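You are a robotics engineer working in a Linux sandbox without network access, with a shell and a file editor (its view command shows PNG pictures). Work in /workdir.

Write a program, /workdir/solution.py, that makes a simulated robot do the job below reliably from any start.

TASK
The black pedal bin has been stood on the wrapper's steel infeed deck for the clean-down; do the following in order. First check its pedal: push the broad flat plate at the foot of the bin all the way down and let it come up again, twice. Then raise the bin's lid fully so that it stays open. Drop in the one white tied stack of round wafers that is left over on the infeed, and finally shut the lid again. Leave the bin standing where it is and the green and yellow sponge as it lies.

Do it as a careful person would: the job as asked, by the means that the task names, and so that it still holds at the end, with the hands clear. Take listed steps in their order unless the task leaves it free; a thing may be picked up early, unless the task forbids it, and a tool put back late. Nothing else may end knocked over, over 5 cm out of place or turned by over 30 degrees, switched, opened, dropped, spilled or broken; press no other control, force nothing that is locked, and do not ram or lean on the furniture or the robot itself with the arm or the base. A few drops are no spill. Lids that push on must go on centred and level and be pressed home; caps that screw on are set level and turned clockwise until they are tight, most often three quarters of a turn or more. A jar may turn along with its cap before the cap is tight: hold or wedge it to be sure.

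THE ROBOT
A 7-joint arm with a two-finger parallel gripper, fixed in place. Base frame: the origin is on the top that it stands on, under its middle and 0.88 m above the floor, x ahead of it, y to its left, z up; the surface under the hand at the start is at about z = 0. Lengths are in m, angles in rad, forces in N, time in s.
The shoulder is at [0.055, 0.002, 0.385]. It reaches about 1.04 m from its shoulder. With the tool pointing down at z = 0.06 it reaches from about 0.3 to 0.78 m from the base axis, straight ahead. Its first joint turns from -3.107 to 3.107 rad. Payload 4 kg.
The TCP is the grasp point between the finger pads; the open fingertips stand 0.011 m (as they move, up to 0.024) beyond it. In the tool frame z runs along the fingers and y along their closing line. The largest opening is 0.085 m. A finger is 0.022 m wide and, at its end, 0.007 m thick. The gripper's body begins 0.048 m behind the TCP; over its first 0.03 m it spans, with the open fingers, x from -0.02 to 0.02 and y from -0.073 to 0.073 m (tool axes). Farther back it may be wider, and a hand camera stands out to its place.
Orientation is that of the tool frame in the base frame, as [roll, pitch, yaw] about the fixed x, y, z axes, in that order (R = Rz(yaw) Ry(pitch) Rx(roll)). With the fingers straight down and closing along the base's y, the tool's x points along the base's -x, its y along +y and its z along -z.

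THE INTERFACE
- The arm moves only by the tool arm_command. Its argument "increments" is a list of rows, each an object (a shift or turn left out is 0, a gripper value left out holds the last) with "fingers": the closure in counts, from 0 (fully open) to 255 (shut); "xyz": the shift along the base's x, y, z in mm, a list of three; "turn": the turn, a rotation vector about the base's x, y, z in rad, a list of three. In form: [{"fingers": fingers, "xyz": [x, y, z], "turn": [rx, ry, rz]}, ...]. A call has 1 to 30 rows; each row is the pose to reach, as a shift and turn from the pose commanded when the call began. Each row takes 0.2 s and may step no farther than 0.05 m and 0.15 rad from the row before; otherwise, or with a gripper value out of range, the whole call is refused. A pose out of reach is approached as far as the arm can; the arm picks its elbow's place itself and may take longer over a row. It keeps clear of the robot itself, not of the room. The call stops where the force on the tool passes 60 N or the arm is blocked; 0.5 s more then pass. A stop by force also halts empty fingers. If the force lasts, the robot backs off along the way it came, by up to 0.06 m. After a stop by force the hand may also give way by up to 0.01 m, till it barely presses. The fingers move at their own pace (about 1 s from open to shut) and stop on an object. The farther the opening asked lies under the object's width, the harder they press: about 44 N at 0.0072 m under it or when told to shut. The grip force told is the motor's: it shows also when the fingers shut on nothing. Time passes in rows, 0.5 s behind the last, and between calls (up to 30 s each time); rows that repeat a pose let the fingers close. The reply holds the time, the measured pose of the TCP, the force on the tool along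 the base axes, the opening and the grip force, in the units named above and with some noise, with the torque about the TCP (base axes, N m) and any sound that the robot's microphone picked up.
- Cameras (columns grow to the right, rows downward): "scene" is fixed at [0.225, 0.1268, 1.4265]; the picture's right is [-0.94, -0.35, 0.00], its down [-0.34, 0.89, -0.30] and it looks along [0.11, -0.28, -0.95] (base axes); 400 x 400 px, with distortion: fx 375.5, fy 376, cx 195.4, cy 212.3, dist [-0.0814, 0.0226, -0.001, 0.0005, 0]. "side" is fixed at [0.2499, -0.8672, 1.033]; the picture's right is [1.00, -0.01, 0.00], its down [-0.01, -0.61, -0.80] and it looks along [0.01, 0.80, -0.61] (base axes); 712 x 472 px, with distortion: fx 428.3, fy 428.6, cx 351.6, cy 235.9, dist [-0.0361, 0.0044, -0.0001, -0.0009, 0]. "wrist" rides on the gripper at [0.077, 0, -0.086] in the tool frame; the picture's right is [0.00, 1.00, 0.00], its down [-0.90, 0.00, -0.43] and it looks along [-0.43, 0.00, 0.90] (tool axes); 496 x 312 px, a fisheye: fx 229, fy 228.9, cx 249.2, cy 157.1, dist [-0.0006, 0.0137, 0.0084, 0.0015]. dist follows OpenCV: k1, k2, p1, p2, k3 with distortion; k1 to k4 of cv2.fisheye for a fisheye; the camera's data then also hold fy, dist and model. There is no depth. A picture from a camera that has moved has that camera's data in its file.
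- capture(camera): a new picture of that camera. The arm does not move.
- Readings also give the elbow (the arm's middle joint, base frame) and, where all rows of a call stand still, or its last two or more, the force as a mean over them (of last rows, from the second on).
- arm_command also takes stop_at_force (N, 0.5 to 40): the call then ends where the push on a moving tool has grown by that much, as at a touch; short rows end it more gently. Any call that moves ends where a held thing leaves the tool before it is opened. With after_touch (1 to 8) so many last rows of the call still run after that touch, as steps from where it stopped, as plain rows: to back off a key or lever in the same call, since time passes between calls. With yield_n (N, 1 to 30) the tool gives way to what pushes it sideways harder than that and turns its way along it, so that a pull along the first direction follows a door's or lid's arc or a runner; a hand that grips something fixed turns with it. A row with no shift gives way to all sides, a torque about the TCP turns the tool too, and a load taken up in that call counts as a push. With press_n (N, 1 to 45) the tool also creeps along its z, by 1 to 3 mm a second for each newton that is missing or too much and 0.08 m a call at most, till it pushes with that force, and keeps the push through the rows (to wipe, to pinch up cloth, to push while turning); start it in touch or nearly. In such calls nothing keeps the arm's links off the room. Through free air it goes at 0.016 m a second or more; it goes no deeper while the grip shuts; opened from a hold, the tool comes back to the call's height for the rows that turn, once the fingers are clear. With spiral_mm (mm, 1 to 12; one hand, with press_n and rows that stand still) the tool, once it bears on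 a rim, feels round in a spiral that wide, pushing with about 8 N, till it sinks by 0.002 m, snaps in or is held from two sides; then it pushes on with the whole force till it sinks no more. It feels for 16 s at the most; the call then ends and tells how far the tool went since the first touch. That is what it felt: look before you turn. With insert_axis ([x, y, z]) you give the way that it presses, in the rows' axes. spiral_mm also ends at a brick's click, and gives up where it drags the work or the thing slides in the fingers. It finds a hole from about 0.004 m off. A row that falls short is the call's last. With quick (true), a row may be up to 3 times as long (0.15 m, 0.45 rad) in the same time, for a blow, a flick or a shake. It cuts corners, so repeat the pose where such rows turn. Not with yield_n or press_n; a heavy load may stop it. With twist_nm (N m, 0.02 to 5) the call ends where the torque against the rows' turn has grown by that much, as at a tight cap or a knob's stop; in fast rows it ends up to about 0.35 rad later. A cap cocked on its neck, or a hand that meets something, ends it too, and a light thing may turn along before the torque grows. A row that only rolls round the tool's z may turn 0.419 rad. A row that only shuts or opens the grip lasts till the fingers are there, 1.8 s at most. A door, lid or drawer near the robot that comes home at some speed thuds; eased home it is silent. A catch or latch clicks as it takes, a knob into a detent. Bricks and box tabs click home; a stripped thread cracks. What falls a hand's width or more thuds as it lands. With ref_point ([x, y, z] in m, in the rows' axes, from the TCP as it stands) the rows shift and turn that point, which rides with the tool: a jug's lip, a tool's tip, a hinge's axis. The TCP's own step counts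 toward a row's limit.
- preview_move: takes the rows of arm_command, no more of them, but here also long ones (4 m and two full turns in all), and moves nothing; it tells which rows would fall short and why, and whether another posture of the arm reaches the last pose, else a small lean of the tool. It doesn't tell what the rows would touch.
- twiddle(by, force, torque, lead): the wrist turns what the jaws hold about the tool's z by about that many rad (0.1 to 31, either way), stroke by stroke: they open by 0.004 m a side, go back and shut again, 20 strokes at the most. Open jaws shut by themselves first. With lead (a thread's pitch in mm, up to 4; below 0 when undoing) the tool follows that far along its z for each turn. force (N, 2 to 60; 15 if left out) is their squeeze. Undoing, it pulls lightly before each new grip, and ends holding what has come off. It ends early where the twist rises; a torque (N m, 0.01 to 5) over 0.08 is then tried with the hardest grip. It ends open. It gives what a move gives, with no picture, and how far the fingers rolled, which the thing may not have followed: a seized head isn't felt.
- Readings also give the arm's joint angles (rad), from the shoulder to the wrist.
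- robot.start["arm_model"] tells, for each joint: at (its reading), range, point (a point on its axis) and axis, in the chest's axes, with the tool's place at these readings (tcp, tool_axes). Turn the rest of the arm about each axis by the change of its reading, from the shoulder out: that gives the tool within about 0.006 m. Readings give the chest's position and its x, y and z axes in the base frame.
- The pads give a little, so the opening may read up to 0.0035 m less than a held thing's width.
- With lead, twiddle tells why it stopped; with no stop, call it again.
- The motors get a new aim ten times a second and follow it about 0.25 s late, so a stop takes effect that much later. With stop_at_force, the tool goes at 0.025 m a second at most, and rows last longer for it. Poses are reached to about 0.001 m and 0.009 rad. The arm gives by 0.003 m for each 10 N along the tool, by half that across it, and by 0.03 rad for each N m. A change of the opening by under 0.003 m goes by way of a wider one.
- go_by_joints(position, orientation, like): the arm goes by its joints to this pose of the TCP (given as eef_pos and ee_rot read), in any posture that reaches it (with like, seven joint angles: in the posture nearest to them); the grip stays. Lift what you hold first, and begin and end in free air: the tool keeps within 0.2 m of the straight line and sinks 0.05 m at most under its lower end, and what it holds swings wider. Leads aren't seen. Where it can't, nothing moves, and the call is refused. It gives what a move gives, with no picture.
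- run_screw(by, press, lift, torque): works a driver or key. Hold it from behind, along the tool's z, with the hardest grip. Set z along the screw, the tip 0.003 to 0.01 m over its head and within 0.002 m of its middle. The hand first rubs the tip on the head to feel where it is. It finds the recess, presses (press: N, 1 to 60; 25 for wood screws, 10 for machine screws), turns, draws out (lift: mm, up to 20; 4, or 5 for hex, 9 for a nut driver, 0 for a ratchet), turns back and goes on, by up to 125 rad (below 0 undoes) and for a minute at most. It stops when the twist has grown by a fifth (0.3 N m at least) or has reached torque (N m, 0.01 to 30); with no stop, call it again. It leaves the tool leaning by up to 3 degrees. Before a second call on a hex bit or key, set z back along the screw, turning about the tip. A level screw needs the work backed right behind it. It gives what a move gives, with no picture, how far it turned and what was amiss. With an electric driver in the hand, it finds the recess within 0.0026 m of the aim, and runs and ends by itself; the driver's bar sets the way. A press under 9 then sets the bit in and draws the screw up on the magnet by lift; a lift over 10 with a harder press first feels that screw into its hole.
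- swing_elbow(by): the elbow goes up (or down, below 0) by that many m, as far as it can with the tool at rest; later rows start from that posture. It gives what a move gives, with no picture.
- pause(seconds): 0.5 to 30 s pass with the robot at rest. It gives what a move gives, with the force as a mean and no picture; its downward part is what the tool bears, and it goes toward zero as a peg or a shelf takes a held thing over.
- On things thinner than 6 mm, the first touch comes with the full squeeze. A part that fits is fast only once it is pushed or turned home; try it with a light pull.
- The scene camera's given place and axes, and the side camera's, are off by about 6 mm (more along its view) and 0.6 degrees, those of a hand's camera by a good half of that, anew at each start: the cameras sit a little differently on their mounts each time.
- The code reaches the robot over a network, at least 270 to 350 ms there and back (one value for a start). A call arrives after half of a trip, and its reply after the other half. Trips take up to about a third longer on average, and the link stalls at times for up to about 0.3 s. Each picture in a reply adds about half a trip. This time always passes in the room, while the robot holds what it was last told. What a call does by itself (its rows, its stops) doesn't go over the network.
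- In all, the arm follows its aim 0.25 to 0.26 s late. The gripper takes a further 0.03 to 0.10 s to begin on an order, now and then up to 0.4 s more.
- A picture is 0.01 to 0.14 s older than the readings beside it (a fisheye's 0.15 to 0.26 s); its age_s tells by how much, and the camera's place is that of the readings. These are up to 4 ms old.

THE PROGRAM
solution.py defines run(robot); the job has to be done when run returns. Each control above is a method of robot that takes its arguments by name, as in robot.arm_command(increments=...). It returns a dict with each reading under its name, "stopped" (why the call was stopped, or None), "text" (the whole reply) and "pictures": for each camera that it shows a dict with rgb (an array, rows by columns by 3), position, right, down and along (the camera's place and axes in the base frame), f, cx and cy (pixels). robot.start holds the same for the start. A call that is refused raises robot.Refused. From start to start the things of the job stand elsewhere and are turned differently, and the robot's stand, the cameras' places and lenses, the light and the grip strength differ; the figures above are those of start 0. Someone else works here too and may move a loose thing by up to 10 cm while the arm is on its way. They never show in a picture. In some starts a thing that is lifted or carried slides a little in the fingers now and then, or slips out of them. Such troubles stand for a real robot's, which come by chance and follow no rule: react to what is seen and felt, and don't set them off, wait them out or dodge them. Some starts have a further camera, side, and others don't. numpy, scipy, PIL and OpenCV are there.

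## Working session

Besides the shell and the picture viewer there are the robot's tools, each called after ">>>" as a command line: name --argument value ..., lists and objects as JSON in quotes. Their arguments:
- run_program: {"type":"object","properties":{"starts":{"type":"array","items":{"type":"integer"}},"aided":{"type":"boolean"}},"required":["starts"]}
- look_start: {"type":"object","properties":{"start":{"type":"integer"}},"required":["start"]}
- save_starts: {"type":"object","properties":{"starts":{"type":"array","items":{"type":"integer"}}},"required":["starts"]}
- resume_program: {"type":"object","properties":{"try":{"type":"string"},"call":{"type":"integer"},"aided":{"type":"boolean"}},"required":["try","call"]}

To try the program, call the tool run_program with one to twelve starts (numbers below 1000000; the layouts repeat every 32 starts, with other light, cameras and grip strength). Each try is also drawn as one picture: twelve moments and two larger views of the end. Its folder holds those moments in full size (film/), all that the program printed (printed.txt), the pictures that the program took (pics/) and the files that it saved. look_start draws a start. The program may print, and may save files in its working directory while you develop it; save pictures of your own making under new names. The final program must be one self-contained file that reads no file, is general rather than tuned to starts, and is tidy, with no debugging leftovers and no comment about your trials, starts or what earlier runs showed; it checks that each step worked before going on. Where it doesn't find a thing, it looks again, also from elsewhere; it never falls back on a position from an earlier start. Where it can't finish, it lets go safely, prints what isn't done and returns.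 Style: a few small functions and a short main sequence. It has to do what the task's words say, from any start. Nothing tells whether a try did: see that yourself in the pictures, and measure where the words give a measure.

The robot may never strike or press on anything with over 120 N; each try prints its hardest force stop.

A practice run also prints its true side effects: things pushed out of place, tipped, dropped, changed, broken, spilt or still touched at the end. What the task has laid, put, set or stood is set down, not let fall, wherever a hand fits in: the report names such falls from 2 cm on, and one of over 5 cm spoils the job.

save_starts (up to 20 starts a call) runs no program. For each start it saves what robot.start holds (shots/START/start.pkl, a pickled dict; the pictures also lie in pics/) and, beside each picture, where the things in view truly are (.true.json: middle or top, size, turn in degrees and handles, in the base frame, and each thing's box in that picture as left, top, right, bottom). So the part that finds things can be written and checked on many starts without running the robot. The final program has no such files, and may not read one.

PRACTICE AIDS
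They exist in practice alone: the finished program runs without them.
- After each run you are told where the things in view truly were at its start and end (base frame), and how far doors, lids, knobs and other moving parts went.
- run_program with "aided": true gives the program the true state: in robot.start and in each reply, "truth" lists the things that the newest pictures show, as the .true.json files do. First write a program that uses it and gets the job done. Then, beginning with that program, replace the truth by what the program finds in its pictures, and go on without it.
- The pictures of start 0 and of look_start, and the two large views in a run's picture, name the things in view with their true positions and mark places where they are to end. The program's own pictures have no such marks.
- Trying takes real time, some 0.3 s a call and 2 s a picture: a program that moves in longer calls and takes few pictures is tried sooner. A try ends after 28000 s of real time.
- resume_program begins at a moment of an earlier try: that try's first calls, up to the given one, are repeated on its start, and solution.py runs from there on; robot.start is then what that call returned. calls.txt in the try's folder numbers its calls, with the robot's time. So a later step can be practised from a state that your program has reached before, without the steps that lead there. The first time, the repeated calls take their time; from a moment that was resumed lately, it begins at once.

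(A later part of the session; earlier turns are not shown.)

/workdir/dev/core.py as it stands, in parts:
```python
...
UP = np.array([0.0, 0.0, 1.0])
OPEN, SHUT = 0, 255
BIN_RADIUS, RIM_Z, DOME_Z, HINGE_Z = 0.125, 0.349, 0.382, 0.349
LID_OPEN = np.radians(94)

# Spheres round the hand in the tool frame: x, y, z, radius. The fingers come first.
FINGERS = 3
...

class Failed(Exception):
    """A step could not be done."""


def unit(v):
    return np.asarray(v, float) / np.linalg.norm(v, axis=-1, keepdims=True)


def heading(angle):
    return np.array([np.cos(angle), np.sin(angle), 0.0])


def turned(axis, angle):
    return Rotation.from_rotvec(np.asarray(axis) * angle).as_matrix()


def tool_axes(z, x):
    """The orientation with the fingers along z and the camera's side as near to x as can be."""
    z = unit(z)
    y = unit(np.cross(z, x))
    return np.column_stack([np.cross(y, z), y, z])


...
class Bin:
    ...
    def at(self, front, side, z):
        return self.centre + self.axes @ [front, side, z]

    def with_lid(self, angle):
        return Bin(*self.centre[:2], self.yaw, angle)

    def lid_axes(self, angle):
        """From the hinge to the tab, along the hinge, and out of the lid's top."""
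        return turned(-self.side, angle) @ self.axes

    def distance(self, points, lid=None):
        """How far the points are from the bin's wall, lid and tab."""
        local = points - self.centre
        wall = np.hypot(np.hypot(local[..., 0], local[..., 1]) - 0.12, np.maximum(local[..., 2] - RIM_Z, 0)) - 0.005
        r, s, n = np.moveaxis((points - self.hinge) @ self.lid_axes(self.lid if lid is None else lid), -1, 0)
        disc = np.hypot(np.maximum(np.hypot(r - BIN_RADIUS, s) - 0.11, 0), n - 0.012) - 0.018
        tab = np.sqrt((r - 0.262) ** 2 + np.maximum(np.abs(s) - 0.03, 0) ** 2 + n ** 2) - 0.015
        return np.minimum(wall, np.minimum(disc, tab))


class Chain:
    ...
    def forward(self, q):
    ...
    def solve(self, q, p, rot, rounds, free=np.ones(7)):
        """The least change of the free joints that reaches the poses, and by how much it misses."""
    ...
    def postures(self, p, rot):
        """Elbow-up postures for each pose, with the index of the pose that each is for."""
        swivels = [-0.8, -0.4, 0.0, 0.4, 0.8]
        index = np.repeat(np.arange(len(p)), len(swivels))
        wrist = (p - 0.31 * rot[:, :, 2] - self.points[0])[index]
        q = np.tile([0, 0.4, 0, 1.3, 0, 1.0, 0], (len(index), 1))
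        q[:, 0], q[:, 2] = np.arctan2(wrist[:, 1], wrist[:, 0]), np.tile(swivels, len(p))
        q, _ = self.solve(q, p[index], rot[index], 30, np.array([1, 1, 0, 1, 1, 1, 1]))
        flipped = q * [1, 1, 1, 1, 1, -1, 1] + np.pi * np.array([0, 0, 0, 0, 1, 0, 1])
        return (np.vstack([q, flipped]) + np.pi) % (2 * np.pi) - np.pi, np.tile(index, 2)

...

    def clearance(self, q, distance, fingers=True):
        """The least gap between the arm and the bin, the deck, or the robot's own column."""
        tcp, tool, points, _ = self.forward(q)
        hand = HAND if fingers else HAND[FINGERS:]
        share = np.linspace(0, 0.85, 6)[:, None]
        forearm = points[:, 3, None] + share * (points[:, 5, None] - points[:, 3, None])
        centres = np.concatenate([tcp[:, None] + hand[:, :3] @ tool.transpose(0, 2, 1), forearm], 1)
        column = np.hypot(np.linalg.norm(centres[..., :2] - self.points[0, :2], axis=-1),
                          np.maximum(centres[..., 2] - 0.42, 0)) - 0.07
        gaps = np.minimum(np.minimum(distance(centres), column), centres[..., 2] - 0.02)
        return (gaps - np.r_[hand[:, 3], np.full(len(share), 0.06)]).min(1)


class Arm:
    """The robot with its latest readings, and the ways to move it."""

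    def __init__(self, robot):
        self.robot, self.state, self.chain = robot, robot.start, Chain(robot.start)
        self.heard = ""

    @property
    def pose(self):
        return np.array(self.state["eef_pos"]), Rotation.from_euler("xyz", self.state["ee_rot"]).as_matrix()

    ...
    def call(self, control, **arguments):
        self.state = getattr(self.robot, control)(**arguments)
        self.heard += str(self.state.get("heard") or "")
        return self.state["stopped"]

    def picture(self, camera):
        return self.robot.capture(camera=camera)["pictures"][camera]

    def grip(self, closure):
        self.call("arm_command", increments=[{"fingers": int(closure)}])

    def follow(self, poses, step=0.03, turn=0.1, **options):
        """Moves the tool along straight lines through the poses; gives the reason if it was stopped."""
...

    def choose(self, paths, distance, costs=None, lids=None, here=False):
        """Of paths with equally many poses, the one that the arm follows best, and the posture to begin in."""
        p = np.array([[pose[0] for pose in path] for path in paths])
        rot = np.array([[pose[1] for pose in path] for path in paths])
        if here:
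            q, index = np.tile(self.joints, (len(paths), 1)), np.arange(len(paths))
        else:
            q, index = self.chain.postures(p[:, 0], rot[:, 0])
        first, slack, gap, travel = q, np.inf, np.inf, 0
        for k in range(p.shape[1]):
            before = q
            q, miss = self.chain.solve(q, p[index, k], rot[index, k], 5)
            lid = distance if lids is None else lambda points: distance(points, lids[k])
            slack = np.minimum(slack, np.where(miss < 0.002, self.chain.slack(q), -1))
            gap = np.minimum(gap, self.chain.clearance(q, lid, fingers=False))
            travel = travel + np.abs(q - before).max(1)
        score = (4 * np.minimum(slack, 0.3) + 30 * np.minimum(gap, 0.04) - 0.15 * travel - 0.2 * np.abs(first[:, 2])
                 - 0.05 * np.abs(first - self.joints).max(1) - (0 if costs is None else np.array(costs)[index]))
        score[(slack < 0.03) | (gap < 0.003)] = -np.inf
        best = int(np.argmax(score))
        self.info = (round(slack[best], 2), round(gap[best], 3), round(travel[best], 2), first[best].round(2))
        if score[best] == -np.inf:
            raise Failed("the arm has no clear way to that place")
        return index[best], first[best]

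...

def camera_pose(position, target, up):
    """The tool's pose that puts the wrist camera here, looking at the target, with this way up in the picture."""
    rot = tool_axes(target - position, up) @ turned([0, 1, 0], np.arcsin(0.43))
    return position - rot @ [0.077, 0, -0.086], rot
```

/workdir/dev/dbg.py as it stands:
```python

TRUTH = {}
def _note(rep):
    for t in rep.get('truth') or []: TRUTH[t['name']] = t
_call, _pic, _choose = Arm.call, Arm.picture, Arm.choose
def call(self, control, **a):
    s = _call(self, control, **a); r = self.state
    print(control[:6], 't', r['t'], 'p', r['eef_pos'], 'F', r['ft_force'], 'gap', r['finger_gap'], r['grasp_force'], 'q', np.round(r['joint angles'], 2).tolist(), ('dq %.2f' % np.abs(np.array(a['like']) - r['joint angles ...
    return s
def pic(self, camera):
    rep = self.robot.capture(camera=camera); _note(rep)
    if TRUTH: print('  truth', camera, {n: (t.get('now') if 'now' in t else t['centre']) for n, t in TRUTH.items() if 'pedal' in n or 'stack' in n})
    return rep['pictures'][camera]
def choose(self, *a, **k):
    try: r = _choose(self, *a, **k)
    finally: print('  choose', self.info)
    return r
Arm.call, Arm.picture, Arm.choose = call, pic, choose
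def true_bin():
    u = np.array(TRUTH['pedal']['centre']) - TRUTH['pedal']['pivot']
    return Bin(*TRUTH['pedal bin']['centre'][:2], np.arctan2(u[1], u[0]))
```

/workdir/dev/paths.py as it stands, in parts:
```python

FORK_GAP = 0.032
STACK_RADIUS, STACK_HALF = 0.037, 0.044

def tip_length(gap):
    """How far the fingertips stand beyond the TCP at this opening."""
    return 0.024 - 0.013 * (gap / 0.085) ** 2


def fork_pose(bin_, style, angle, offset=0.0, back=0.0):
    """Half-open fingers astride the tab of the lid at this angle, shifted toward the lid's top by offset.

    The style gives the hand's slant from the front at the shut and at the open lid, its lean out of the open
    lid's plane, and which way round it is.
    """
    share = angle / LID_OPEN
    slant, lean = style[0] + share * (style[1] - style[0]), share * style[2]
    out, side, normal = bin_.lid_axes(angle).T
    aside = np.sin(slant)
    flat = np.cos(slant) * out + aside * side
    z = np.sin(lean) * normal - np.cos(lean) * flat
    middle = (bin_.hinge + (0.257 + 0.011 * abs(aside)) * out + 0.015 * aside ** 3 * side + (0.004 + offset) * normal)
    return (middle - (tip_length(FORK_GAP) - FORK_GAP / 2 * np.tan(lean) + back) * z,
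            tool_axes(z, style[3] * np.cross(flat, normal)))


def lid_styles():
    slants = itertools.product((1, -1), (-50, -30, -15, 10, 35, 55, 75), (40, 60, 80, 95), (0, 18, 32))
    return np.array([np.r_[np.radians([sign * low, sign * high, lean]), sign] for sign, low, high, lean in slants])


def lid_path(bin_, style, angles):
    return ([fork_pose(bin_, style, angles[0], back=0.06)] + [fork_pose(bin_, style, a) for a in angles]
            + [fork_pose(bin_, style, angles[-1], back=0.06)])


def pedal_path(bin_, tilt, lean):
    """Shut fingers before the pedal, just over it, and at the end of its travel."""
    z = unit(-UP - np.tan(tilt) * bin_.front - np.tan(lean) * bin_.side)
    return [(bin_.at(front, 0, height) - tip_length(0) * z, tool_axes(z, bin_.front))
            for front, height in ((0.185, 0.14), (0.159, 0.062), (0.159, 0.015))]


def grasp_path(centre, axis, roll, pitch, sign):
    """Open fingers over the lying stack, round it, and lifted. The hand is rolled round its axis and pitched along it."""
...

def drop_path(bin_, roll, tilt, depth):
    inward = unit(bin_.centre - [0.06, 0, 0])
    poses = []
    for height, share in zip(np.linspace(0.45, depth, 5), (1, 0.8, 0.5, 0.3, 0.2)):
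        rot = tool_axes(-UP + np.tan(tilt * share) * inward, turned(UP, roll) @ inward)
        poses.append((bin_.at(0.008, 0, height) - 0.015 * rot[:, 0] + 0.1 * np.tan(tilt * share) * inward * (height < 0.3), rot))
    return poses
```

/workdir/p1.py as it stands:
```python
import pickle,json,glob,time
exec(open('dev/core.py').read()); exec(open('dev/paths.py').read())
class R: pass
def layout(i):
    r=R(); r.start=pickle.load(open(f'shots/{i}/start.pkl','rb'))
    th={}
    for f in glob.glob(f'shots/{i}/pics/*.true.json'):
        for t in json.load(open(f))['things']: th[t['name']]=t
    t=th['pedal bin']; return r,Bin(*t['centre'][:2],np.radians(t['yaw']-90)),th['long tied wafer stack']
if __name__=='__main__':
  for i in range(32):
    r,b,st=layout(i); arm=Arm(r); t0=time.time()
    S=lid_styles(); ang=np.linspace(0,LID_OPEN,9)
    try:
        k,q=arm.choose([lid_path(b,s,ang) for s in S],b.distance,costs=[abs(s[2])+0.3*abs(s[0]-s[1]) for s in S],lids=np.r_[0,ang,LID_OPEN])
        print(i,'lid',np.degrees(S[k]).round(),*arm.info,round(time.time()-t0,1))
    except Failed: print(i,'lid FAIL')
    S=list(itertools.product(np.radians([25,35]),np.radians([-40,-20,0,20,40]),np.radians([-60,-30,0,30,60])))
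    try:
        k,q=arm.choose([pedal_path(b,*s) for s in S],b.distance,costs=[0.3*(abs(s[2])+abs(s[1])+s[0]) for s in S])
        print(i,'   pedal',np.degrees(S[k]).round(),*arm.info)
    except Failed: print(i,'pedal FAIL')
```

View /workdir/pics/d.png

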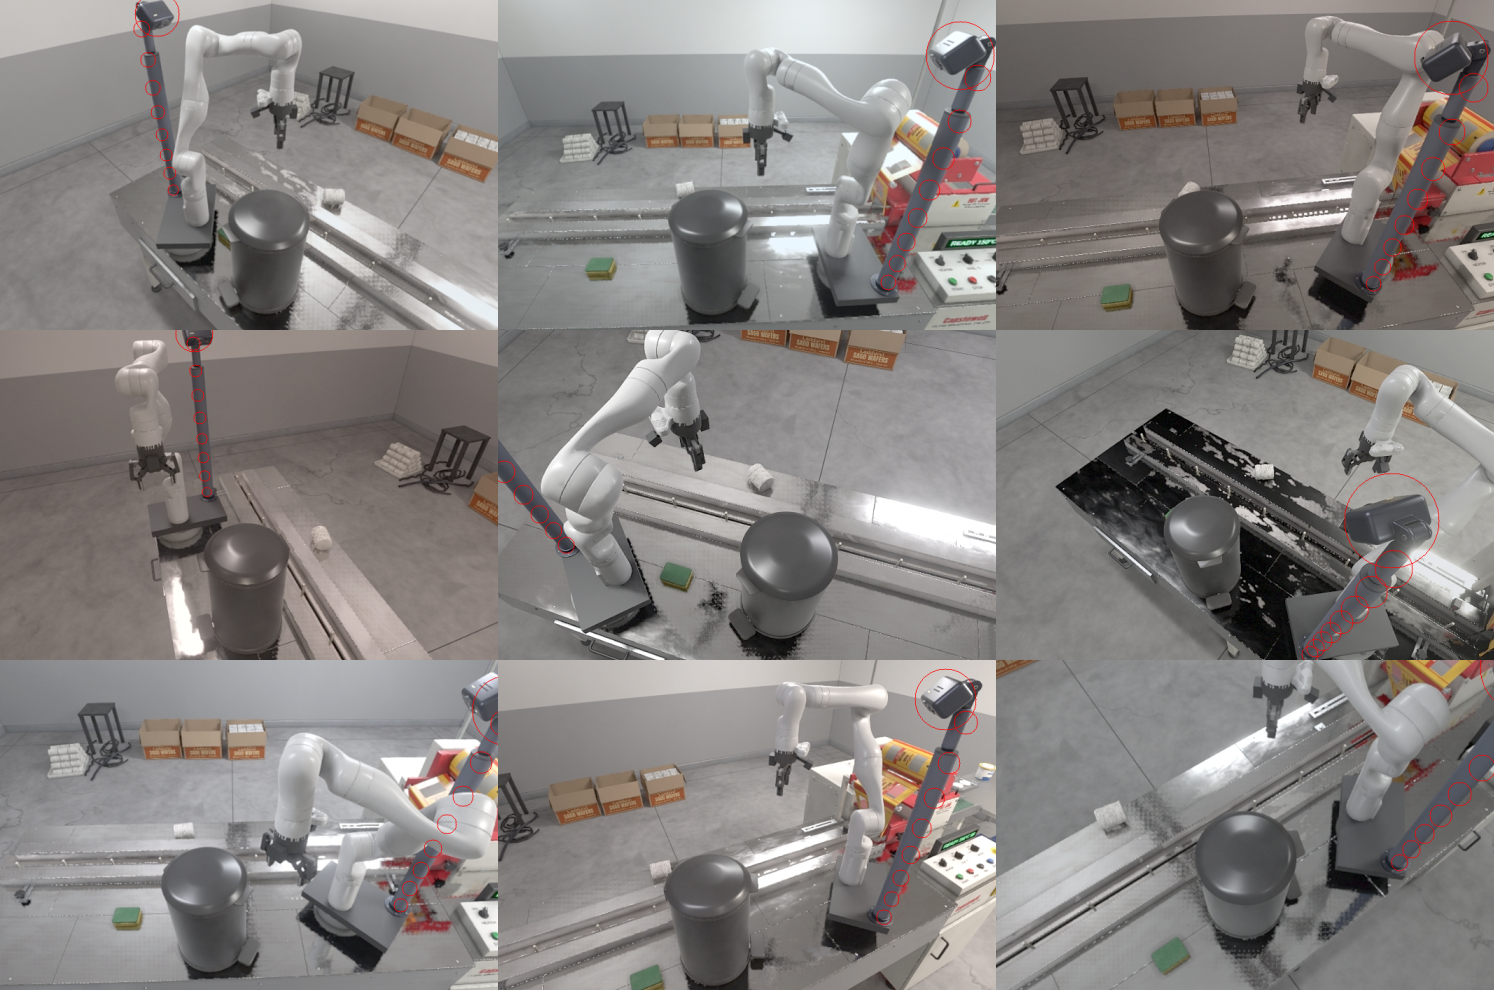

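```bash
cd /workdir; python3 - <<'E'
s=open('dev/core.py').read()
a=s.index('    def clearance(self'); b=s.index('class Arm:')
s=s[:a]+'''    def clearance(self, q, bin_, tips):
        """The least gap between the arm, with these spheres at its tips, and the bin, the deck and its own stand."""
        tcp, tool, points, _ = self.forward(q)
        hand = np.vstack([tips, HAND])
        shoulder, elbow, wrist = (points[:, i, None] for i in (1, 3, 5))
        centres = np.concatenate([shoulder + np.linspace(0.4, 0.8, 3)[:, None] * (elbow - shoulder),
                                  elbow + np.linspace(0, 0.85, 6)[:, None] * (wrist - elbow),
                                  tcp[:, None] + hand[:, :3] @ tool.transpose(0, 2, 1)], 1)
        column = from_post(centres, self.points[0], 0.42) - 0.07
        column[:, :3] = np.inf
        mast = np.minimum(from_post(centres, MAST, MAST[2]) - 0.03, np.linalg.norm(centres - MAST_HEAD, axis=-1) - 0.07)
        # Behind the robot, as seen from the bin, there may be machinery: the arm stays high there.
        rear = np.maximum((centres - self.points[0]) @ unit(bin_.centre) + 0.2, centres[..., 2] - 0.55)
        gaps = np.min([bin_.distance(centres), column, mast, rear, centres[..., 2] - 0.02], axis=0)
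        return (gaps - np.r_[np.full(9, 0.058), hand[:, 3]]).min(1)


'''+s[b:]
a=s.index('    def choose(self'); b=s.index('def camera_pose')
s=s[:a]+'''    def choose(self, paths, bins, costs=0.0, tips=NO_TIPS, start=None, end=0):
        """Of paths with equally many poses, the one that the arm follows best, and its posture at that end of it.

        bins is the bin, or a list of how it stands at each pose; start is a posture that the arm has to begin in.
        """
        p, rot = (np.array([[pose[part] for pose in path] for path in paths]) for part in (0, 1))
        if start is None:
            q, index = self.chain.postures(p[:, 0], rot[:, 0])
        else:
            q, index = np.tile(start, (len(paths), 1)), np.arange(len(paths))
        way, slack, gap = [], np.inf, np.inf
        for k in range(p.shape[1]):
            q, miss = self.chain.solve(q, p[index, k], rot[index, k], 5)
            slack = np.minimum(slack, np.where(miss < 0.002, self.chain.slack(q), -1))
            gap = np.minimum(gap, self.chain.clearance(q, bins[k] if isinstance(bins, list) else bins, tips))
            way.append(q)
        way = np.array(way)
        sag = np.maximum(np.abs(way[..., 1]) - 1.35, -way[..., 1] - 0.5).max(0).clip(0)
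        score = (4 * np.minimum(slack, 0.3) + 30 * np.minimum(gap, 0.035) - 0.15 * np.abs(np.diff(way, axis=0)).max(2).sum(0)
                 - sag - 0.2 * np.abs(way[0, :, 2]) - 0.05 * np.abs(way[end] - self.joints).max(1)
                 - np.broadcast_to(costs, len(paths))[index])
        score[(slack < 0.03) | (gap < 0.003)] = -np.inf
        best = int(np.argmax(score))
        self.info = (float(round(slack[best], 2)), float(round(gap[best], 3)), way[0, best].round(2).tolist(), way[-1, best].round(2).tolist())
        if score[best] == -np.inf:
            raise Failed("the arm has no clear way to that place")
        return index[best], way[end, best]

    def route(self, goal, bin_, tips):
        """A short way by the joints to a posture that keeps clear, as its four corners."""
        corners = np.linspace(self.joints, goal, 4)
        share = np.linspace(0, 3, 46)
        blend = np.stack([np.interp(share, range(4), row) for row in np.eye(4)], 1)
        ends = self.chain.clearance(corners[[0, 3]], bin_, tips)
        wanted = np.minimum(0.06, np.minimum(ends[0] + 0.04 * share, ends[1] + 0.04 * share[::-1]))
        random = np.random.default_rng(0)
        for spread in (0.0, 0.6, 0.5, 0.4, 0.3, 0.2, 0.1):
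            tries = np.tile(corners, (150 if spread else 1, 1, 1))
            noise = random.normal(size=(len(tries), 2, 7)) + random.normal(size=(len(tries), 1, 7))
            tries[1:, 1:3] += (noise * random.uniform(0, spread, (len(tries), 1, 1)))[1:]
            tries[:, 1:3] = np.clip(tries[:, 1:3], self.chain.low + 0.03, self.chain.high - 0.03)
            lack = (wanted - self.chain.clearance((blend @ tries).reshape(-1, 7), bin_, tips).reshape(len(tries), -1)).clip(0)
            best = np.argmin(np.linalg.norm(np.diff(tries, axis=1), axis=2).sum(1) + 40 * lack.max(1) + 3 * lack.sum(1))
            corners = tries[best]
            if not spread and lack.max() < 0.005:
                return corners[[0, 3]]
        if self.chain.clearance(blend @ corners, bin_, tips).min() < min(0.012, ends.min() - 0.004):
            raise Failed("the arm has no clear way to that posture")
        return corners

    def travel(self, goal, bin_, tips=FINGERS):
        """Goes by the joints to a posture, in legs on which the tool's way is nearly straight."""
        corners = self.route(goal, bin_, tips)
        legs = list(zip(corners, corners[1:]))
        while legs:
            first, last = legs.pop(0)
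            tcp, tool, _, _ = self.chain.forward(np.linspace(first, last, 15))
            bulge = np.linalg.norm(tcp - np.linspace(tcp[0], tcp[-1], 15), axis=1).max()
            if bulge > 0.12 or min(tcp[0, 2], tcp[-1, 2]) - tcp[:, 2].min() > 0.03:
                legs[:0] = [(first, (first + last) / 2), ((first + last) / 2, last)]
            elif self.call("go_by_joints", position=tcp[-1].tolist(), like=last.tolist(),
                           orientation=Rotation.from_matrix(tool[-1]).as_euler("xyz").tolist()):
                raise Failed("the arm was stopped on its way: " + self.state["stopped"])

    def view(self, bin_, target, positions):
        """A picture of the target from the one of these places, and the roll, that suits the arm best."""
        poses = [camera_pose(position, target, heading(angle)) for position in positions
                 for angle in np.radians(np.arange(0, 360, 30))]
        costs = 0.3 * np.repeat(np.arange(len(positions)), 12)
        self.travel(self.choose([[pose] for pose in poses], bin_, costs, FINGERS)[1], bin_)
        self.call("pause", seconds=0.5)
        return self.picture("wrist")


'''+s[b:]
a=s.index('# Spheres round'); b=s.index('class Failed')
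s=s[:a]+'''# Spheres round the hand in the tool frame (x, y, z, radius), and the post that the robot's stand carries.
HAND = np.array([
    [0, 0.05, -0.065, 0.028], [0, -0.05, -0.065, 0.028], [0, 0, -0.105, 0.045],
    [0.08, 0, -0.1, 0.022], [-0.045, 0, -0.103, 0.025],
    [0.055, 0.03, -0.155, 0.025], [0.055, -0.03, -0.155, 0.025],
    [0, 0, -0.16, 0.042], [0, 0, -0.21, 0.042], [0, 0, -0.26, 0.05], [0, 0, -0.31, 0.06]])
FINGERS = np.array([[0, 0.045, 0, 0.018], [0, -0.045, 0, 0.018], [0, 0, 0.008, 0.018]])
LOAD = np.array([[0, 0, 0.003, 0.06]])
NO_TIPS = np.zeros((0, 4))
MAST, MAST_HEAD = np.array([-0.072, 0.168, 0.85]), np.array([-0.015, 0.165, 0.845])


'''+s[b:]
s=s.replace('''def tool_axes(''','''def from_post(points, foot, top):
    """How far the points are from an upright line that ends at this height."""
    return np.hypot(np.linalg.norm(points[..., :2] - foot[:2], axis=-1), np.maximum(points[..., 2] - top, 0))


def tool_axes(''')
s=s.replace('def distance(self, points, lid=None)','def distance(self, points)').replace('self.lid_axes(self.lid if lid is None else lid)','self.lid_axes(self.lid)')
s=s.replace('''        local = points - self.centre
        wall = np.hypot(np.hypot(local[..., 0], local[..., 1]) - 0.12, np.maximum(local[..., 2] - RIM_Z, 0)) - 0.005
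''','''        radius = np.linalg.norm((points - self.centre)[..., :2], axis=-1)
        wall = np.hypot(radius - 0.12, np.maximum(points[..., 2] - RIM_Z, 0)) - 0.005
''').replace("n - 0.012) - 0.018","n - 0.016) - 0.02")
open('dev/core.py','w').write(s)
s=open('dev/paths.py').read()
a=s.index('def lid_path'); b=s.index('def pedal_path')
s=s[:a]+'''def lid_plan(arm, bin_, end):
    """The style of fork that the arm can keep up over the lid's whole swing, and its posture at that end of it."""
    styles, angles = lid_styles(), np.r_[0, np.linspace(0, LID_OPEN, 11), LID_OPEN]
    backs = np.r_[0.06, np.zeros(11), 0.06]
    paths = [[fork_pose(bin_, style, angle, back=back) for angle, back in zip(angles, backs)] for style in styles]
    costs = 0.8 * styles[:, 2] + 0.1 * np.abs(styles[:, 0] - styles[:, 1])
    index, posture = arm.choose(paths, [bin_.with_lid(angle) for angle in angles], costs, end=end)
    return styles[index], posture


'''+s[b:]
open('dev/paths.py','w').write(s)
E
cat > p2.py <<'E'
from p1 import *
for i in range(32):
    r,b,st=layout(i); arm=Arm(r); t0=time.time(); o=f'{i:2}'
    try:
        s,q=lid_plan(arm,b,0); o+=f' {np.degrees(s[:3]).round()} {arm.info}'
        c=arm.route(q,b,FINGERS); o+=f' {len(c)}'
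    except Failed as e: o+=' FAIL '+str(e)
    S=np.radians(list(itertools.product([22,30,38],[-40,-25,-12,0,12,25,40])))
    k,q=arm.choose([pedal_path(b,*s) for s in S],b,[0.4*abs(s[1])+0.3*s[0] for s in S]); o+=f' ped {arm.info[:2]}'
    print(o,round(time.time()-t0,1))
E
python3 p2.py
```

```text
 0 [-10. -40.  18.] (0.25, 0.042, [-2.33, 0.98, -0.4, 1.77, -0.7, 1.68, 1.05], [-2.3, -0.78, -0.5, 1.44, -1.04, 1.8, 0.33]) 4 ped (0.46, 0.034) 1.7
 1 [-35. -40.   0.] (0.42, 0.045, [-0.79, 0.89, 0.0, 1.9, -1.42, 1.62, 1.22], [0.7, 0.37, -0.26, 0.77, 0.68, 1.58, -0.76]) 4 ped (0.92, 0.034) 1.4
 2 [-15.  40.  18.] (0.28, 0.03, [1.34, 0.89, -0.0, 1.91, 1.0, 1.76, -1.29], [0.14, 0.41, 1.07, 0.89, -1.11, 1.75, 1.36]) 4 ped (0.4, 0.032) 1.6
 3 FAIL the arm has no clear way to that place ped (0.67, 0.034) 1.2
 4 [ 15. -40.  18.] (0.39, 0.036, [-1.95, 0.98, -0.4, 1.76, -0.93, 1.55, 1.03], [-0.44, 0.48, -0.8, 0.74, 1.03, 1.66, -1.22]) 4 ped (0.36, 0.034) 1.6
 5 [10. 40. 32.] (0.16, 0.01, [1.71, 0.89, -0.4, 2.26, 1.53, 1.88, -1.56], [0.52, 0.32, -0.08, 0.96, -0.32, 1.12, 0.96]) 4 ped (0.48, 0.034) 1.2
 6 [ 15. -40.  18.] (0.31, 0.04, [-1.31, 1.06, -0.4, 1.5, -0.82, 1.73, 0.89], [-0.1, 0.29, -0.93, 1.02, 0.84, 1.49, -1.16]) 4 ped (0.49, 0.034) 1.3
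 7 [-55. -40.   0.] (0.48, 0.044, [-0.67, 1.03, -0.0, 1.44, -1.58, 1.56, 0.91], [0.69, 0.28, 0.34, 0.9, 0.03, 1.29, -0.08]) 4 ped (0.31, 0.02) 1.5
 8 [-10. -60.   0.] (0.33, 0.043, [-0.79, 1.04, 0.0, 1.42, -1.39, 1.71, 0.9], [0.93, 0.53, 0.48, 0.87, 0.64, 1.2, -0.98]) 4 ped (0.53, 0.034) 1.3
 9 [-15.  60.   0.] (0.3, 0.043, [0.6, 0.88, 0.0, 1.94, 1.01, 1.74, -1.3], [1.34, -0.78, 1.87, 0.75, -0.19, 1.57, 1.04]) 4 ped (0.38, 0.032) 1.3
10 [-55. -40.   0.] (0.46, 0.044, [-0.94, 0.93, 0.0, 1.77, -1.54, 1.58, 1.13], [0.38, 0.16, -0.1, 1.05, 0.34, 1.31, -0.37]) 4 ped (0.35, 0.034) 1.5
11 [ 30. -40.  18.] (0.29, 0.031, [-1.22, 1.05, -0.4, 1.53, -0.77, 1.75, 0.92], [0.17, 0.43, -0.87, 0.84, 1.03, 1.68, -1.3]) 4 ped (0.46, 0.032) 1.2
12 [-55. -40.   0.] (0.43, 0.044, [-0.71, 1.12, -0.0, 1.21, -1.53, 1.62, 0.76], [0.59, 0.24, 0.36, 0.96, -0.06, 1.26, 0.07]) 4 ped (0.33, 0.02) 1.3
13 [-35. -40.   0.] (0.28, 0.03, [-0.99, 0.94, 0.0, 1.74, -1.18, 1.76, 1.15], [-0.1, 0.07, -1.02, 1.19, 0.61, 1.47, -0.75]) 4 ped (0.87, 0.034) 1.3
14 [35. 40.  0.] (0.41, 0.045, [0.44, 0.88, 0.0, 1.94, 1.4, 1.63, -1.26], [-0.97, 0.33, 0.49, 0.84, -0.78, 1.62, 0.83]) 4 ped (0.96, 0.034) 1.2
15 [-35. -40.   0.] (0.36, 0.044, [-0.88, 0.9, -0.0, 1.89, -1.26, 1.68, 1.24], [0.35, 0.23, -0.83, 1.03, 0.81, 1.59, -0.89]) 4 ped (0.95, 0.034) 1.1
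16 [75. 80. 18.] (0.28, 0.034, [-0.04, 0.84, 0.0, 2.25, 1.69, -1.58, 1.52], [0.17, 0.72, 0.0, 0.89, 1.75, -1.44, -1.57]) 4 ped (0.3, 0.034) 1.2
17 [-35. -40.   0.] (0.3, 0.045, [-0.76, 1.08, 0.0, 1.31, -1.38, 1.74, 0.83], [0.69, 0.25, 0.18, 0.93, 0.28, 1.34, -0.38]) 4 ped (0.4, 0.034) 1.2
18 [75. 80.  0.] (0.09, 0.035, [-0.41, 0.84, -0.0, 2.35, 2.16, -1.55, 1.6], [0.04, 0.89, -0.07, 0.58, 1.77, -1.95, -1.69]) 4 ped (0.29, 0.02) 1.2
19 [-35. -40.   0.] (0.38, 0.045, [-0.84, 0.87, -0.0, 1.99, -1.32, 1.64, 1.3], [0.51, 0.31, -0.76, 0.92, 0.88, 1.66, -0.93]) 4 ped (0.48, 0.034) 1.1
20 [-35. -40.   0.] (0.42, 0.045, [-2.16, 1.18, -0.8, 1.57, -0.7, 1.36, 0.72], [-2.16, -0.68, -0.76, 1.29, -0.87, 1.62, 0.41]) 4 ped (0.8, 0.034) 1.1
21 [10. 60.  0.] (0.16, 0.017, [1.72, 0.89, -0.4, 2.25, 1.32, 1.88, -1.61], [2.72, -0.73, 2.0, 0.78, -0.28, 1.49, 1.05]) 4 ped (0.38, 0.034) 1.1
22 [-55. -40.   0.] (0.33, 0.044, [-1.48, 1.18, -0.0, 1.05, -1.46, 1.71, 0.67], [-0.29, 0.12, 0.24, 1.1, -0.08, 1.23, 0.19]) 4 ped (0.43, 0.02) 1.1
23 [10. 60.  0.] (0.28, 0.043, [0.29, 0.97, 0.0, 1.64, 1.24, 1.76, -1.07], [-1.07, 0.33, 0.63, 1.21, -1.23, 1.5, 1.35]) 4 ped (0.58, 0.034) 1.2
24 [-55. -40.   0.] (0.38, 0.044, [-0.84, 0.96, 0.0, 1.67, -1.4, 1.67, 1.06], [0.2, -0.01, -0.37, 1.24, 0.23, 1.25, -0.23]) 4 ped (0.43, 0.034) 1.2
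25 [-35. -40.   0.] (0.25, 0.036, [-0.99, 0.97, 0.0, 1.65, -1.18, 1.79, 1.09], [-0.11, 0.01, -0.89, 1.22, 0.49, 1.4, -0.64]) 4 ped (0.36, 0.034) 1.5
26 [-55. -40.   0.] (0.37, 0.044, [-0.78, 0.97, 0.0, 1.64, -1.4, 1.67, 1.05], [0.25, -0.02, -0.36, 1.24, 0.21, 1.25, -0.21]) 4 ped (0.4, 0.034) 1.4
27 [-10. -40.  18.] (0.3, 0.042, [-0.8, 0.91, 0.0, 1.82, -1.16, 1.74, 1.2], [0.34, 0.21, -0.63, 1.06, 0.59, 1.34, -0.94]) 4 ped (0.51, 0.034) 1.1
28 [ 15. -40.  18.] (0.38, 0.042, [-1.0, 1.03, -0.4, 1.61, -0.96, 1.58, 0.94], [0.53, 0.5, -0.47, 0.63, 0.82, 1.58, -1.07]) 4 ped (0.32, 0.034) 1.2
29 [-15.  60.   0.] (0.12, 0.034, [1.29, 0.96, -0.0, 1.67, 0.87, 1.92, -1.18], [1.53, -0.71, 1.46, 1.25, -0.12, 1.27, 0.91]) 4 ped (0.31, 0.034) 1.1
30 [ 15. -60.  18.] (0.32, 0.041, [-0.9, 0.88, 0.0, 1.95, -1.35, 1.64, 1.27], [0.59, 0.7, -0.24, 0.57, 1.17, 1.52, -1.28]) 4 ped (0.4, 0.034) 1.2
31 [-35. -40.   0.] (0.35, 0.043, [-2.09, 1.27, -0.8, 1.24, -0.61, 1.6, 0.56], [-2.19, -0.65, -0.6, 1.41, -0.93, 1.69, 0.71]) 4 ped (0.63, 0.034) 1.3
```

```bash
cd /workdir; python3 - <<'E'
s=open('dev/paths.py').read()
a=s.index('def fork_pose'); b=s.index('def pedal_path')
s=s[:a]+'''class Fork:
    """A way of holding half-open fingers astride the lid's tab all through its swing.

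    slants are the hand's turn from the front toward the hinge's axis and leans its lean toward the lid's top, each
    at the shut and at the open lid; sign tells which way round the hand is.
    """

    def __init__(self, slants, leans, sign):
        self.slants, self.leans, self.sign = np.radians(slants) * sign, np.radians(leans), sign
        self.gap = 0.034 + 0.038 * np.abs(self.leans).max()
        self.cost = 0.7 * np.abs(self.leans).sum() + 0.1 * np.ptp(self.slants)

    def pose(self, bin_, angle, back=0.0):
        """The pose at which the lower finger bears the lid at this angle, drawn back by so many metres."""
        slant, lean = (np.interp(angle, [0, LID_OPEN], ends) for ends in (self.slants, self.leans))
        out, side, normal = bin_.lid_axes(angle).T
        aside = np.sin(slant)
        flat = np.cos(slant) * out + aside * side
        z = -np.cos(lean) * flat - np.sin(lean) * normal
        across = np.cos(lean) * normal - np.sin(lean) * flat
        dip = (0.013 + 0.008 * abs(aside)) * np.tan(max(lean, 0))
        lower_tip = (bin_.hinge + (0.257 + 0.011 * abs(aside)) * out + 0.015 * aside ** 3 * side
                     + (0.0015 - dip) * normal + self.gap * np.sin(min(lean, 0)) * flat)
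        return (lower_tip + self.gap / 2 * across - (tip_length(self.gap) + back) * z,
                tool_axes(z, self.sign * np.cross(flat, normal)))


def plan_fork(arm, bin_, end):
    """The fork that the arm can best keep up over the lid's whole swing, and its posture at that end of it."""
    forks = [Fork((low, high), (above, -below), sign) for sign, low, high, above, below in itertools.product(
        (1, -1), (-35, -15, 10, 35, 55, 75, 90), (40, 60, 80), (0, 18, 35), (0, 18, 32)) if above < 30 or low > 50]
    angles, backs = np.r_[0, np.linspace(0, LID_OPEN, 9), LID_OPEN], np.r_[0.05, np.zeros(9), 0.05]
    paths = [[fork.pose(bin_, angle, back) for angle, back in zip(angles, backs)] for fork in forks]
    index, posture = arm.choose(paths, [bin_.with_lid(a) for a in angles], [fork.cost for fork in forks], end=end)
    return forks[index], posture


'''+s[b:]
s=s.replace('FORK_GAP = 0.032\n','')
open('dev/paths.py','w').write(s)
s=open('dev/core.py').read()
s=s.replace('4 * np.minimum(slack, 0.3)','4 * np.minimum(slack, 0.25)').replace('swivels = [-0.8, -0.4, 0.0, 0.4, 0.8]','swivels = [-0.9, -0.45, 0.0, 0.45, 0.9]')
s=s.replace('''        way, slack, gap = [], np.inf, np.inf
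        for k in range(p.shape[1]):
            q, miss = self.chain.solve(q, p[index, k], rot[index, k], 5)
            slack = np.minimum(slack, np.where(miss < 0.002, self.chain.slack(q), -1))
            gap = np.minimum(gap, self.chain.clearance(q, bins[k] if isinstance(bins, list) else bins, tips))
            way.append(q)
        way = np.array(way)
''','''        way, slack, gap = np.zeros((0, len(q), 7)), np.inf, np.inf
        for k in range(p.shape[1]):
            q, miss = self.chain.solve(q, p[index, k], rot[index, k], 5)
            slack = np.minimum(slack, self.chain.slack(q))
            gap = np.minimum(gap, self.chain.clearance(q, bins[k] if isinstance(bins, list) else bins, tips))
            good = (miss < 0.002) & (slack > 0.03) & (gap > 0.003)
            if not good.any():
                raise Failed("the arm has no clear way to that place")
            way = np.concatenate([way, q[None]])[:, good]
            q, index, slack, gap = q[good], index[good], slack[good], gap[good]
''').replace('''        score[(slack < 0.03) | (gap < 0.003)] = -np.inf
''','').replace('''        if score[best] == -np.inf:
            raise Failed("the arm has no clear way to that place")
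''','')
s=s.replace('''        return turned(-self.side, angle) @ self.axes''','''        cos, sin = np.cos(angle), np.sin(angle)
        return self.axes @ [[cos, 0, -sin], [0, 1, 0], [sin, 0, cos]]''')
open('dev/core.py','w').write(s)
E
cat > p2.py <<'E'
from p1 import *
for i in range(32):
    r,b,st=layout(i); arm=Arm(r); t0=time.time(); o=f'{i:2}'
    try:
        s,q=plan_fork(arm,b,0); o+=f' {np.degrees(s.slants).round()} {np.degrees(s.leans).round()} {arm.info}'
    except Failed as e: o+=' FAIL '+str(e)
    print(o,round(time.time()-t0,1))
E
python3 p2.py
```

```text
 0 [-10. -40.] [18.  0.] (0.27, 0.035, [-2.32, 0.67, -0.45, 1.83, -0.68, 1.57, 0.89], [-2.32, -0.85, -0.71, 1.17, -0.8, 1.77, 0.0]) 0.9
 1 [-35. -40.] [0. 0.] (0.42, 0.038, [-0.76, 0.86, 0.0, 1.9, -1.45, 1.62, 1.19], [0.72, 0.41, -0.26, 0.75, 0.69, 1.57, -0.77]) 1.0
 2 [-15.  60.] [0. 0.] (0.28, 0.037, [1.32, 0.85, -0.0, 1.93, 1.03, 1.76, -1.27], [2.12, -0.78, 1.95, 0.74, -0.23, 1.56, 1.07]) 0.9
 3 [55. 60.] [35.  0.] (0.11, 0.026, [1.18, -0.04, -0.45, 2.42, -1.3, -0.43, 2.5], [0.33, 0.51, -0.03, 0.9, -1.01, 1.5, 1.26]) 0.8
 4 [ 15. -40.] [  0. -18.] (0.25, 0.027, [-1.67, 0.88, -0.0, 1.8, -1.1, 1.8, 1.16], [-0.28, 0.48, -0.42, 0.7, 0.81, 1.56, -1.16]) 0.9
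 5 [75. 80.] [35.  0.] (0.19, 0.026, [0.53, 0.05, -0.0, 2.34, 1.64, -0.73, 0.58], [0.2, 0.8, 0.1, 0.77, 1.68, -1.63, -1.64]) 0.6
 6 [ 15. -60.] [18.  0.] (0.27, 0.033, [-1.02, 0.74, 0.0, 1.57, -0.91, 1.77, 0.91], [0.45, 0.48, -0.66, 1.04, 1.36, 1.76, -1.45]) 0.6
 7 [-55. -40.] [0. 0.] (0.49, 0.037, [-0.65, 1.01, 0.0, 1.44, -1.59, 1.55, 0.88], [0.71, 0.3, 0.34, 0.91, 0.05, 1.27, -0.12]) 0.7
 8 [-10. -60.] [0. 0.] (0.34, 0.037, [-0.77, 1.01, 0.0, 1.43, -1.41, 1.71, 0.88], [0.91, 0.58, 0.49, 0.81, 0.61, 1.21, -0.97]) 0.7
 9 [-15.  60.] [0. 0.] (0.29, 0.037, [0.58, 0.84, -0.0, 1.96, 1.03, 1.75, -1.28], [1.4, -0.8, 1.93, 0.7, -0.2, 1.59, 1.06]) 0.6
10 [-35. -40.] [0. 0.] (0.25, 0.038, [-0.87, 1.09, -0.0, 1.23, -1.36, 1.79, 0.77], [0.52, 0.18, 0.06, 1.05, 0.31, 1.28, -0.38]) 0.7
11 [ 15. -40.] [  0. -18.] (0.26, 0.026, [-1.09, 0.85, -0.0, 1.88, -1.04, 1.78, 1.22], [0.25, 0.45, -0.72, 0.8, 0.98, 1.63, -1.28]) 0.7
12 [-55. -40.] [0. 0.] (0.44, 0.037, [-0.69, 1.09, -0.0, 1.22, -1.54, 1.61, 0.74], [0.62, 0.25, 0.35, 0.98, -0.04, 1.23, 0.03]) 0.7
13 [-35. -40.] [0. 0.] (0.28, 0.031, [-0.97, 0.9, -0.0, 1.76, -1.2, 1.76, 1.12], [-0.03, 0.12, -1.03, 1.19, 0.68, 1.48, -0.82]) 0.7
14 [35. 40.] [0. 0.] (0.42, 0.038, [0.42, 0.85, 0.0, 1.95, 1.42, 1.62, -1.23], [-0.99, 0.37, 0.49, 0.82, -0.8, 1.62, 0.85]) 0.7
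15 [-35. -40.] [0. 0.] (0.36, 0.038, [-0.86, 0.86, -0.0, 1.91, -1.29, 1.68, 1.21], [0.4, 0.26, -0.81, 1.02, 0.83, 1.59, -0.92]) 0.8
16 [75. 80.] [  0. -18.] (0.27, 0.025, [0.0, 0.77, -0.0, 2.26, 1.66, -1.58, 1.46], [0.2, 0.78, 0.02, 0.79, 1.75, -1.43, -1.61]) 0.8
17 [-35. -40.] [0. 0.] (0.31, 0.038, [-0.74, 1.05, 0.0, 1.32, -1.4, 1.73, 0.82], [0.71, 0.28, 0.18, 0.93, 0.29, 1.33, -0.4]) 0.9
18 [75. 80.] [0. 0.] (0.09, 0.034, [-0.38, 0.79, -0.0, 2.37, 2.13, -1.56, 1.58], [0.07, 0.93, -0.07, 0.5, 1.76, -1.93, -1.73]) 0.6
19 [-35. -40.] [0. 0.] (0.39, 0.038, [-0.82, 0.83, -0.0, 2.0, -1.34, 1.64, 1.27], [0.55, 0.35, -0.75, 0.91, 0.9, 1.65, -0.95]) 0.7
20 [-35. -40.] [0. 0.] (0.35, 0.038, [-2.19, 1.19, -0.9, 1.59, -0.66, 1.3, 0.65], [-2.25, -0.76, -0.72, 1.3, -0.99, 1.69, 0.44]) 0.7
21 [90. 80.] [35.  0.] (0.18, 0.014, [0.19, 0.05, -0.0, 2.33, 1.89, -1.01, 0.65], [-0.01, 0.61, 0.12, 1.11, 1.69, -1.65, -1.47]) 0.6
22 [-55. -40.] [0. 0.] (0.34, 0.037, [-1.47, 1.15, -0.0, 1.06, -1.48, 1.7, 0.65], [-0.25, 0.12, 0.23, 1.12, -0.06, 1.2, 0.15]) 0.7
23 [10. 60.] [0. 0.] (0.28, 0.037, [0.27, 0.93, 0.0, 1.65, 1.26, 1.76, -1.05], [-1.11, 0.37, 0.6, 1.17, -1.24, 1.5, 1.34]) 0.7
24 [-55. -40.] [0. 0.] (0.38, 0.037, [-0.82, 0.93, 0.0, 1.68, -1.42, 1.66, 1.04], [0.22, 0.01, -0.4, 1.25, 0.27, 1.23, -0.29]) 0.7
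25 [-35. -40.] [0. 0.] (0.26, 0.036, [-0.97, 0.93, 0.0, 1.67, -1.2, 1.79, 1.07], [-0.05, 0.06, -0.91, 1.22, 0.56, 1.4, -0.71]) 0.6
26 [-55. -40.] [0. 0.] (0.38, 0.037, [-0.76, 0.93, 0.0, 1.65, -1.42, 1.66, 1.02], [0.28, 0.0, -0.39, 1.25, 0.25, 1.23, -0.26]) 0.7
27 [-10. -40.] [0. 0.] (0.21, 0.038, [-0.78, 0.88, 0.0, 1.84, -1.19, 1.74, 1.18], [0.8, 0.54, -0.49, 0.55, 0.99, 1.83, -0.97]) 0.6
28 [ 15. -60.] [0. 0.] (0.22, 0.037, [-0.74, 0.94, 0.0, 1.64, -1.16, 1.82, 1.06], [0.87, 0.73, -0.27, 0.52, 1.26, 1.74, -1.2]) 0.7
29 [-15.  60.] [18.  0.] (0.28, 0.033, [1.23, 0.67, -0.0, 1.73, 0.83, 1.77, -1.02], [1.62, -0.56, 1.83, 1.2, -0.42, 1.34, 1.14]) 0.6
30 [-90. -80.] [  0. -18.] (0.42, 0.015, [0.84, 0.81, -0.0, 2.06, -1.75, -1.62, -1.3], [0.71, 0.69, -0.02, 0.97, -1.73, -1.33, 1.54]) 0.7
31 [-75. -40.] [0. 0.] (0.33, 0.031, [-2.26, 0.87, -0.45, 2.19, -1.4, 1.26, 1.39], [-2.09, -0.63, -0.66, 1.42, -0.86, 1.59, 0.62]) 0.8
```

```bash
cd /workdir; python3 - <<'E'
s=open('dev/paths.py').read()
a=s.index('def drop_path')
s=s[:a]+'''def drop_path(bin_, roll, tilt):
    """The held stack over the bin's mouth, and inside it."""
    away = unit(bin_.centre)
    rot = tool_axes(np.tan(tilt) * away - UP, turned(UP, roll) @ away)
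    return [(bin_.at(0.008, 0, height) - 0.012 * rot[:, 0] * [1, 1, 0], rot) for height in (0.44, 0.38, 0.31)]
'''
open('dev/paths.py','w').write(s)
s=open('dev/dbg.py').read()
s=s.replace("    return rep['pictures'][camera]","    import copy; REC.append(dict(tag=TAG[0],cam=camera,pic=rep['pictures'][camera],truth=copy.deepcopy(TRUTH),gap=self.state['finger_gap'],pose=self.pose))\n    return rep['pictures'][camera]")
s=s.replace("TRUTH = {}","TRUTH = {}; REC=[]; TAG=['']")
s=s.replace("""    try: r = _choose(self, *a, **k)
    finally: print('  choose', self.info)
""","""    r = _choose(self, *a, **k); print('  choose', self.info)
""")
open('dev/dbg.py','w').write(s)
E
cat > dev/e5.py <<'E'
def closure(gap): return 255*(1-gap/0.085)
def tag(t): TAG[0]=t; print('==',t)
def front_view(arm,b):
    return arm.view(b,b.at(0.08,0,0.35),[b.at(0.19,0,0.6),b.at(0.18,0,0.55)])
def lid_view(arm,b):
    s=-np.sign(b.side@b.centre)
    return arm.view(b,b.at(-0.09,0,0.44),[b.at(0.15,s*0.1,0.62),b.at(0.15,s*0.16,0.58),b.at(0.15,0,0.58)])
def main(robot):
    _note(robot.start); arm = Arm(robot); b = true_bin(); bo=b.with_lid(LID_OPEN)
    tag('bin1'); near=-unit(b.centre)
    arm.view(b,b.at(0,0,0.35),[b.centre+d*near+0.66*UP for d in (0.03,0.09,0.15)]); b=true_bin()
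    tag('bin2'); front_view(arm,b); b=true_bin()
    tag('pedal')
    S=np.radians(list(itertools.product([22,30,38],[-40,-25,-12,0,12,25,40])))
    P=[pedal_path(b,*s) for s in S]
    arm.grip(SHUT)
    k,q=arm.choose(P,b,[0.4*abs(s[1])+0.3*s[0] for s in S]); path=P[k]; arm.travel(q,b); arm.call('pause',seconds=0.5); arm.picture('wrist'); arm.picture('scene')
    arm.follow(path[1:2])
    for k in range(2):
        arm.follow([(path[2][0]-0.012*UP,path[2][1])],step=0.003,stop_at_force=20)
        if k: arm.picture('scene')
        p,r=arm.pose
        arm.follow([(p+0.02*UP,r)],step=0.003)
        arm.follow(path[1:2],step=0.001)
    arm.follow(path[:1])
    arm.grip(OPEN)
    tag('bin3'); front_view(arm,b); b=true_bin(); bo=b.with_lid(LID_OPEN)
    tag('raise')
    fork,q=plan_fork(arm,b,0); print(np.degrees(fork.slants),np.degrees(fork.leans))
    arm.grip(closure(fork.gap)); arm.travel(q,b)
    D=np.radians
    arm.follow([fork.pose(b,D(-2),0.05)]); arm.follow([fork.pose(b,D(-2))],step=0.01,stop_at_force=4)
    arm.follow([fork.pose(b,a) for a in D(np.r_[0:4,4:89:3.5])])
    arm.follow([fork.pose(b,a) for a in D(np.r_[89:95.1:0.5])],stop_at_force=3); arm.picture('scene')
    arm.follow([fork.pose(b,D(91)),fork.pose(b,D(91),0.05)],step=0.01)
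    arm.grip(OPEN)
    tag('lid1'); lid_view(arm,bo); arm.picture('scene')
    for attempt in range(3):
      try:
        tag('stack1'); arm.picture('scene')
        if 'side' in robot.start['pictures']: arm.picture('side')
        st=TRUTH['long tied wafer stack']; c=np.array(st['centre']); near=-unit(c*[1,1,0])
        tag('stack2'); arm.view(bo,c,[c+d*near+0.3*UP for d in (0.03,0.1,0.17)])
        for again in range(3):
            st=TRUTH['long tied wafer stack']; print(st)
            S=np.array(list(itertools.product(np.radians([-28,-18,-9,0,9,18,28]),np.radians([-40,-30,-20,-10,0,10,20,30,40]),(1,-1))))
            P=[grasp_path(np.array(st['centre']),heading(np.radians(st['yaw'])),*s) for s in S]
            k,q=arm.choose(P,bo,[1.5*(s[0]**2+s[1]**2) for s in S]); path=P[k]; arm.travel(q,bo); print(np.degrees(S[k]))
            tag('stack3'); arm.call('pause',seconds=0.5); arm.picture('wrist')
            if np.linalg.norm(np.array(TRUTH['long tied wafer stack']['centre'])-st['centre'])<0.004: break
        arm.follow(path[1:2],step=0.01,stop_at_force=8)
        arm.grip(SHUT)
        if arm.follow(path[2:],step=0.015): raise Failed('lift')
        S=np.radians(list(itertools.product(range(0,360,30),[0,10,20])))
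        P=[drop_path(b,*s) for s in S]
        k,q=arm.choose(P,bo,[s[1] for s in S],LOAD); path=P[k]; arm.travel(q,bo,LOAD)
        if arm.follow(path[1:],step=0.015): raise Failed('lower')
        arm.grip(OPEN)
        arm.follow(path[::-1],step=0.02); tag('inside'); arm.call('pause',seconds=0.5); arm.picture('wrist')
        break
      except Failed as e:
        print('FAILED',e); tag('lost'); arm.call('pause',seconds=3); arm.picture('wrist'); arm.grip(OPEN)
    tag('lid2'); lid_view(arm,bo); b=true_bin(); bo=b.with_lid(LID_OPEN)
    tag('shut')
    fork,q=plan_fork(arm,b,-1); print(np.degrees(fork.slants),np.degrees(fork.leans))
    arm.grip(closure(fork.gap)); arm.travel(q,bo)
    arm.follow([fork.pose(b,D(90),0.05)]); arm.follow([fork.pose(b,D(90))],step=0.01,stop_at_force=4)
    arm.follow([fork.pose(b,a) for a in D(np.r_[88:66:-2,66:5:-3.5])])
    arm.follow([fork.pose(b,a) for a in D(np.r_[5:-2.1:-0.5])])
    arm.follow([fork.pose(b,D(-2),0.05)],step=0.01)
    arm.grip(OPEN)
    tag('bin4'); front_view(arm,b); arm.picture('scene')
def run(robot):
    import pickle
    try: main(robot)
    except (Failed,robot.Refused) as e: print('FAILED',repr(e))
    finally: pickle.dump(REC,open('rec.pkl','wb'))
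E
cat dev/core.py dev/paths.py dev/dbg.py dev/e5.py > solution.py
```

```text
(no output)
```

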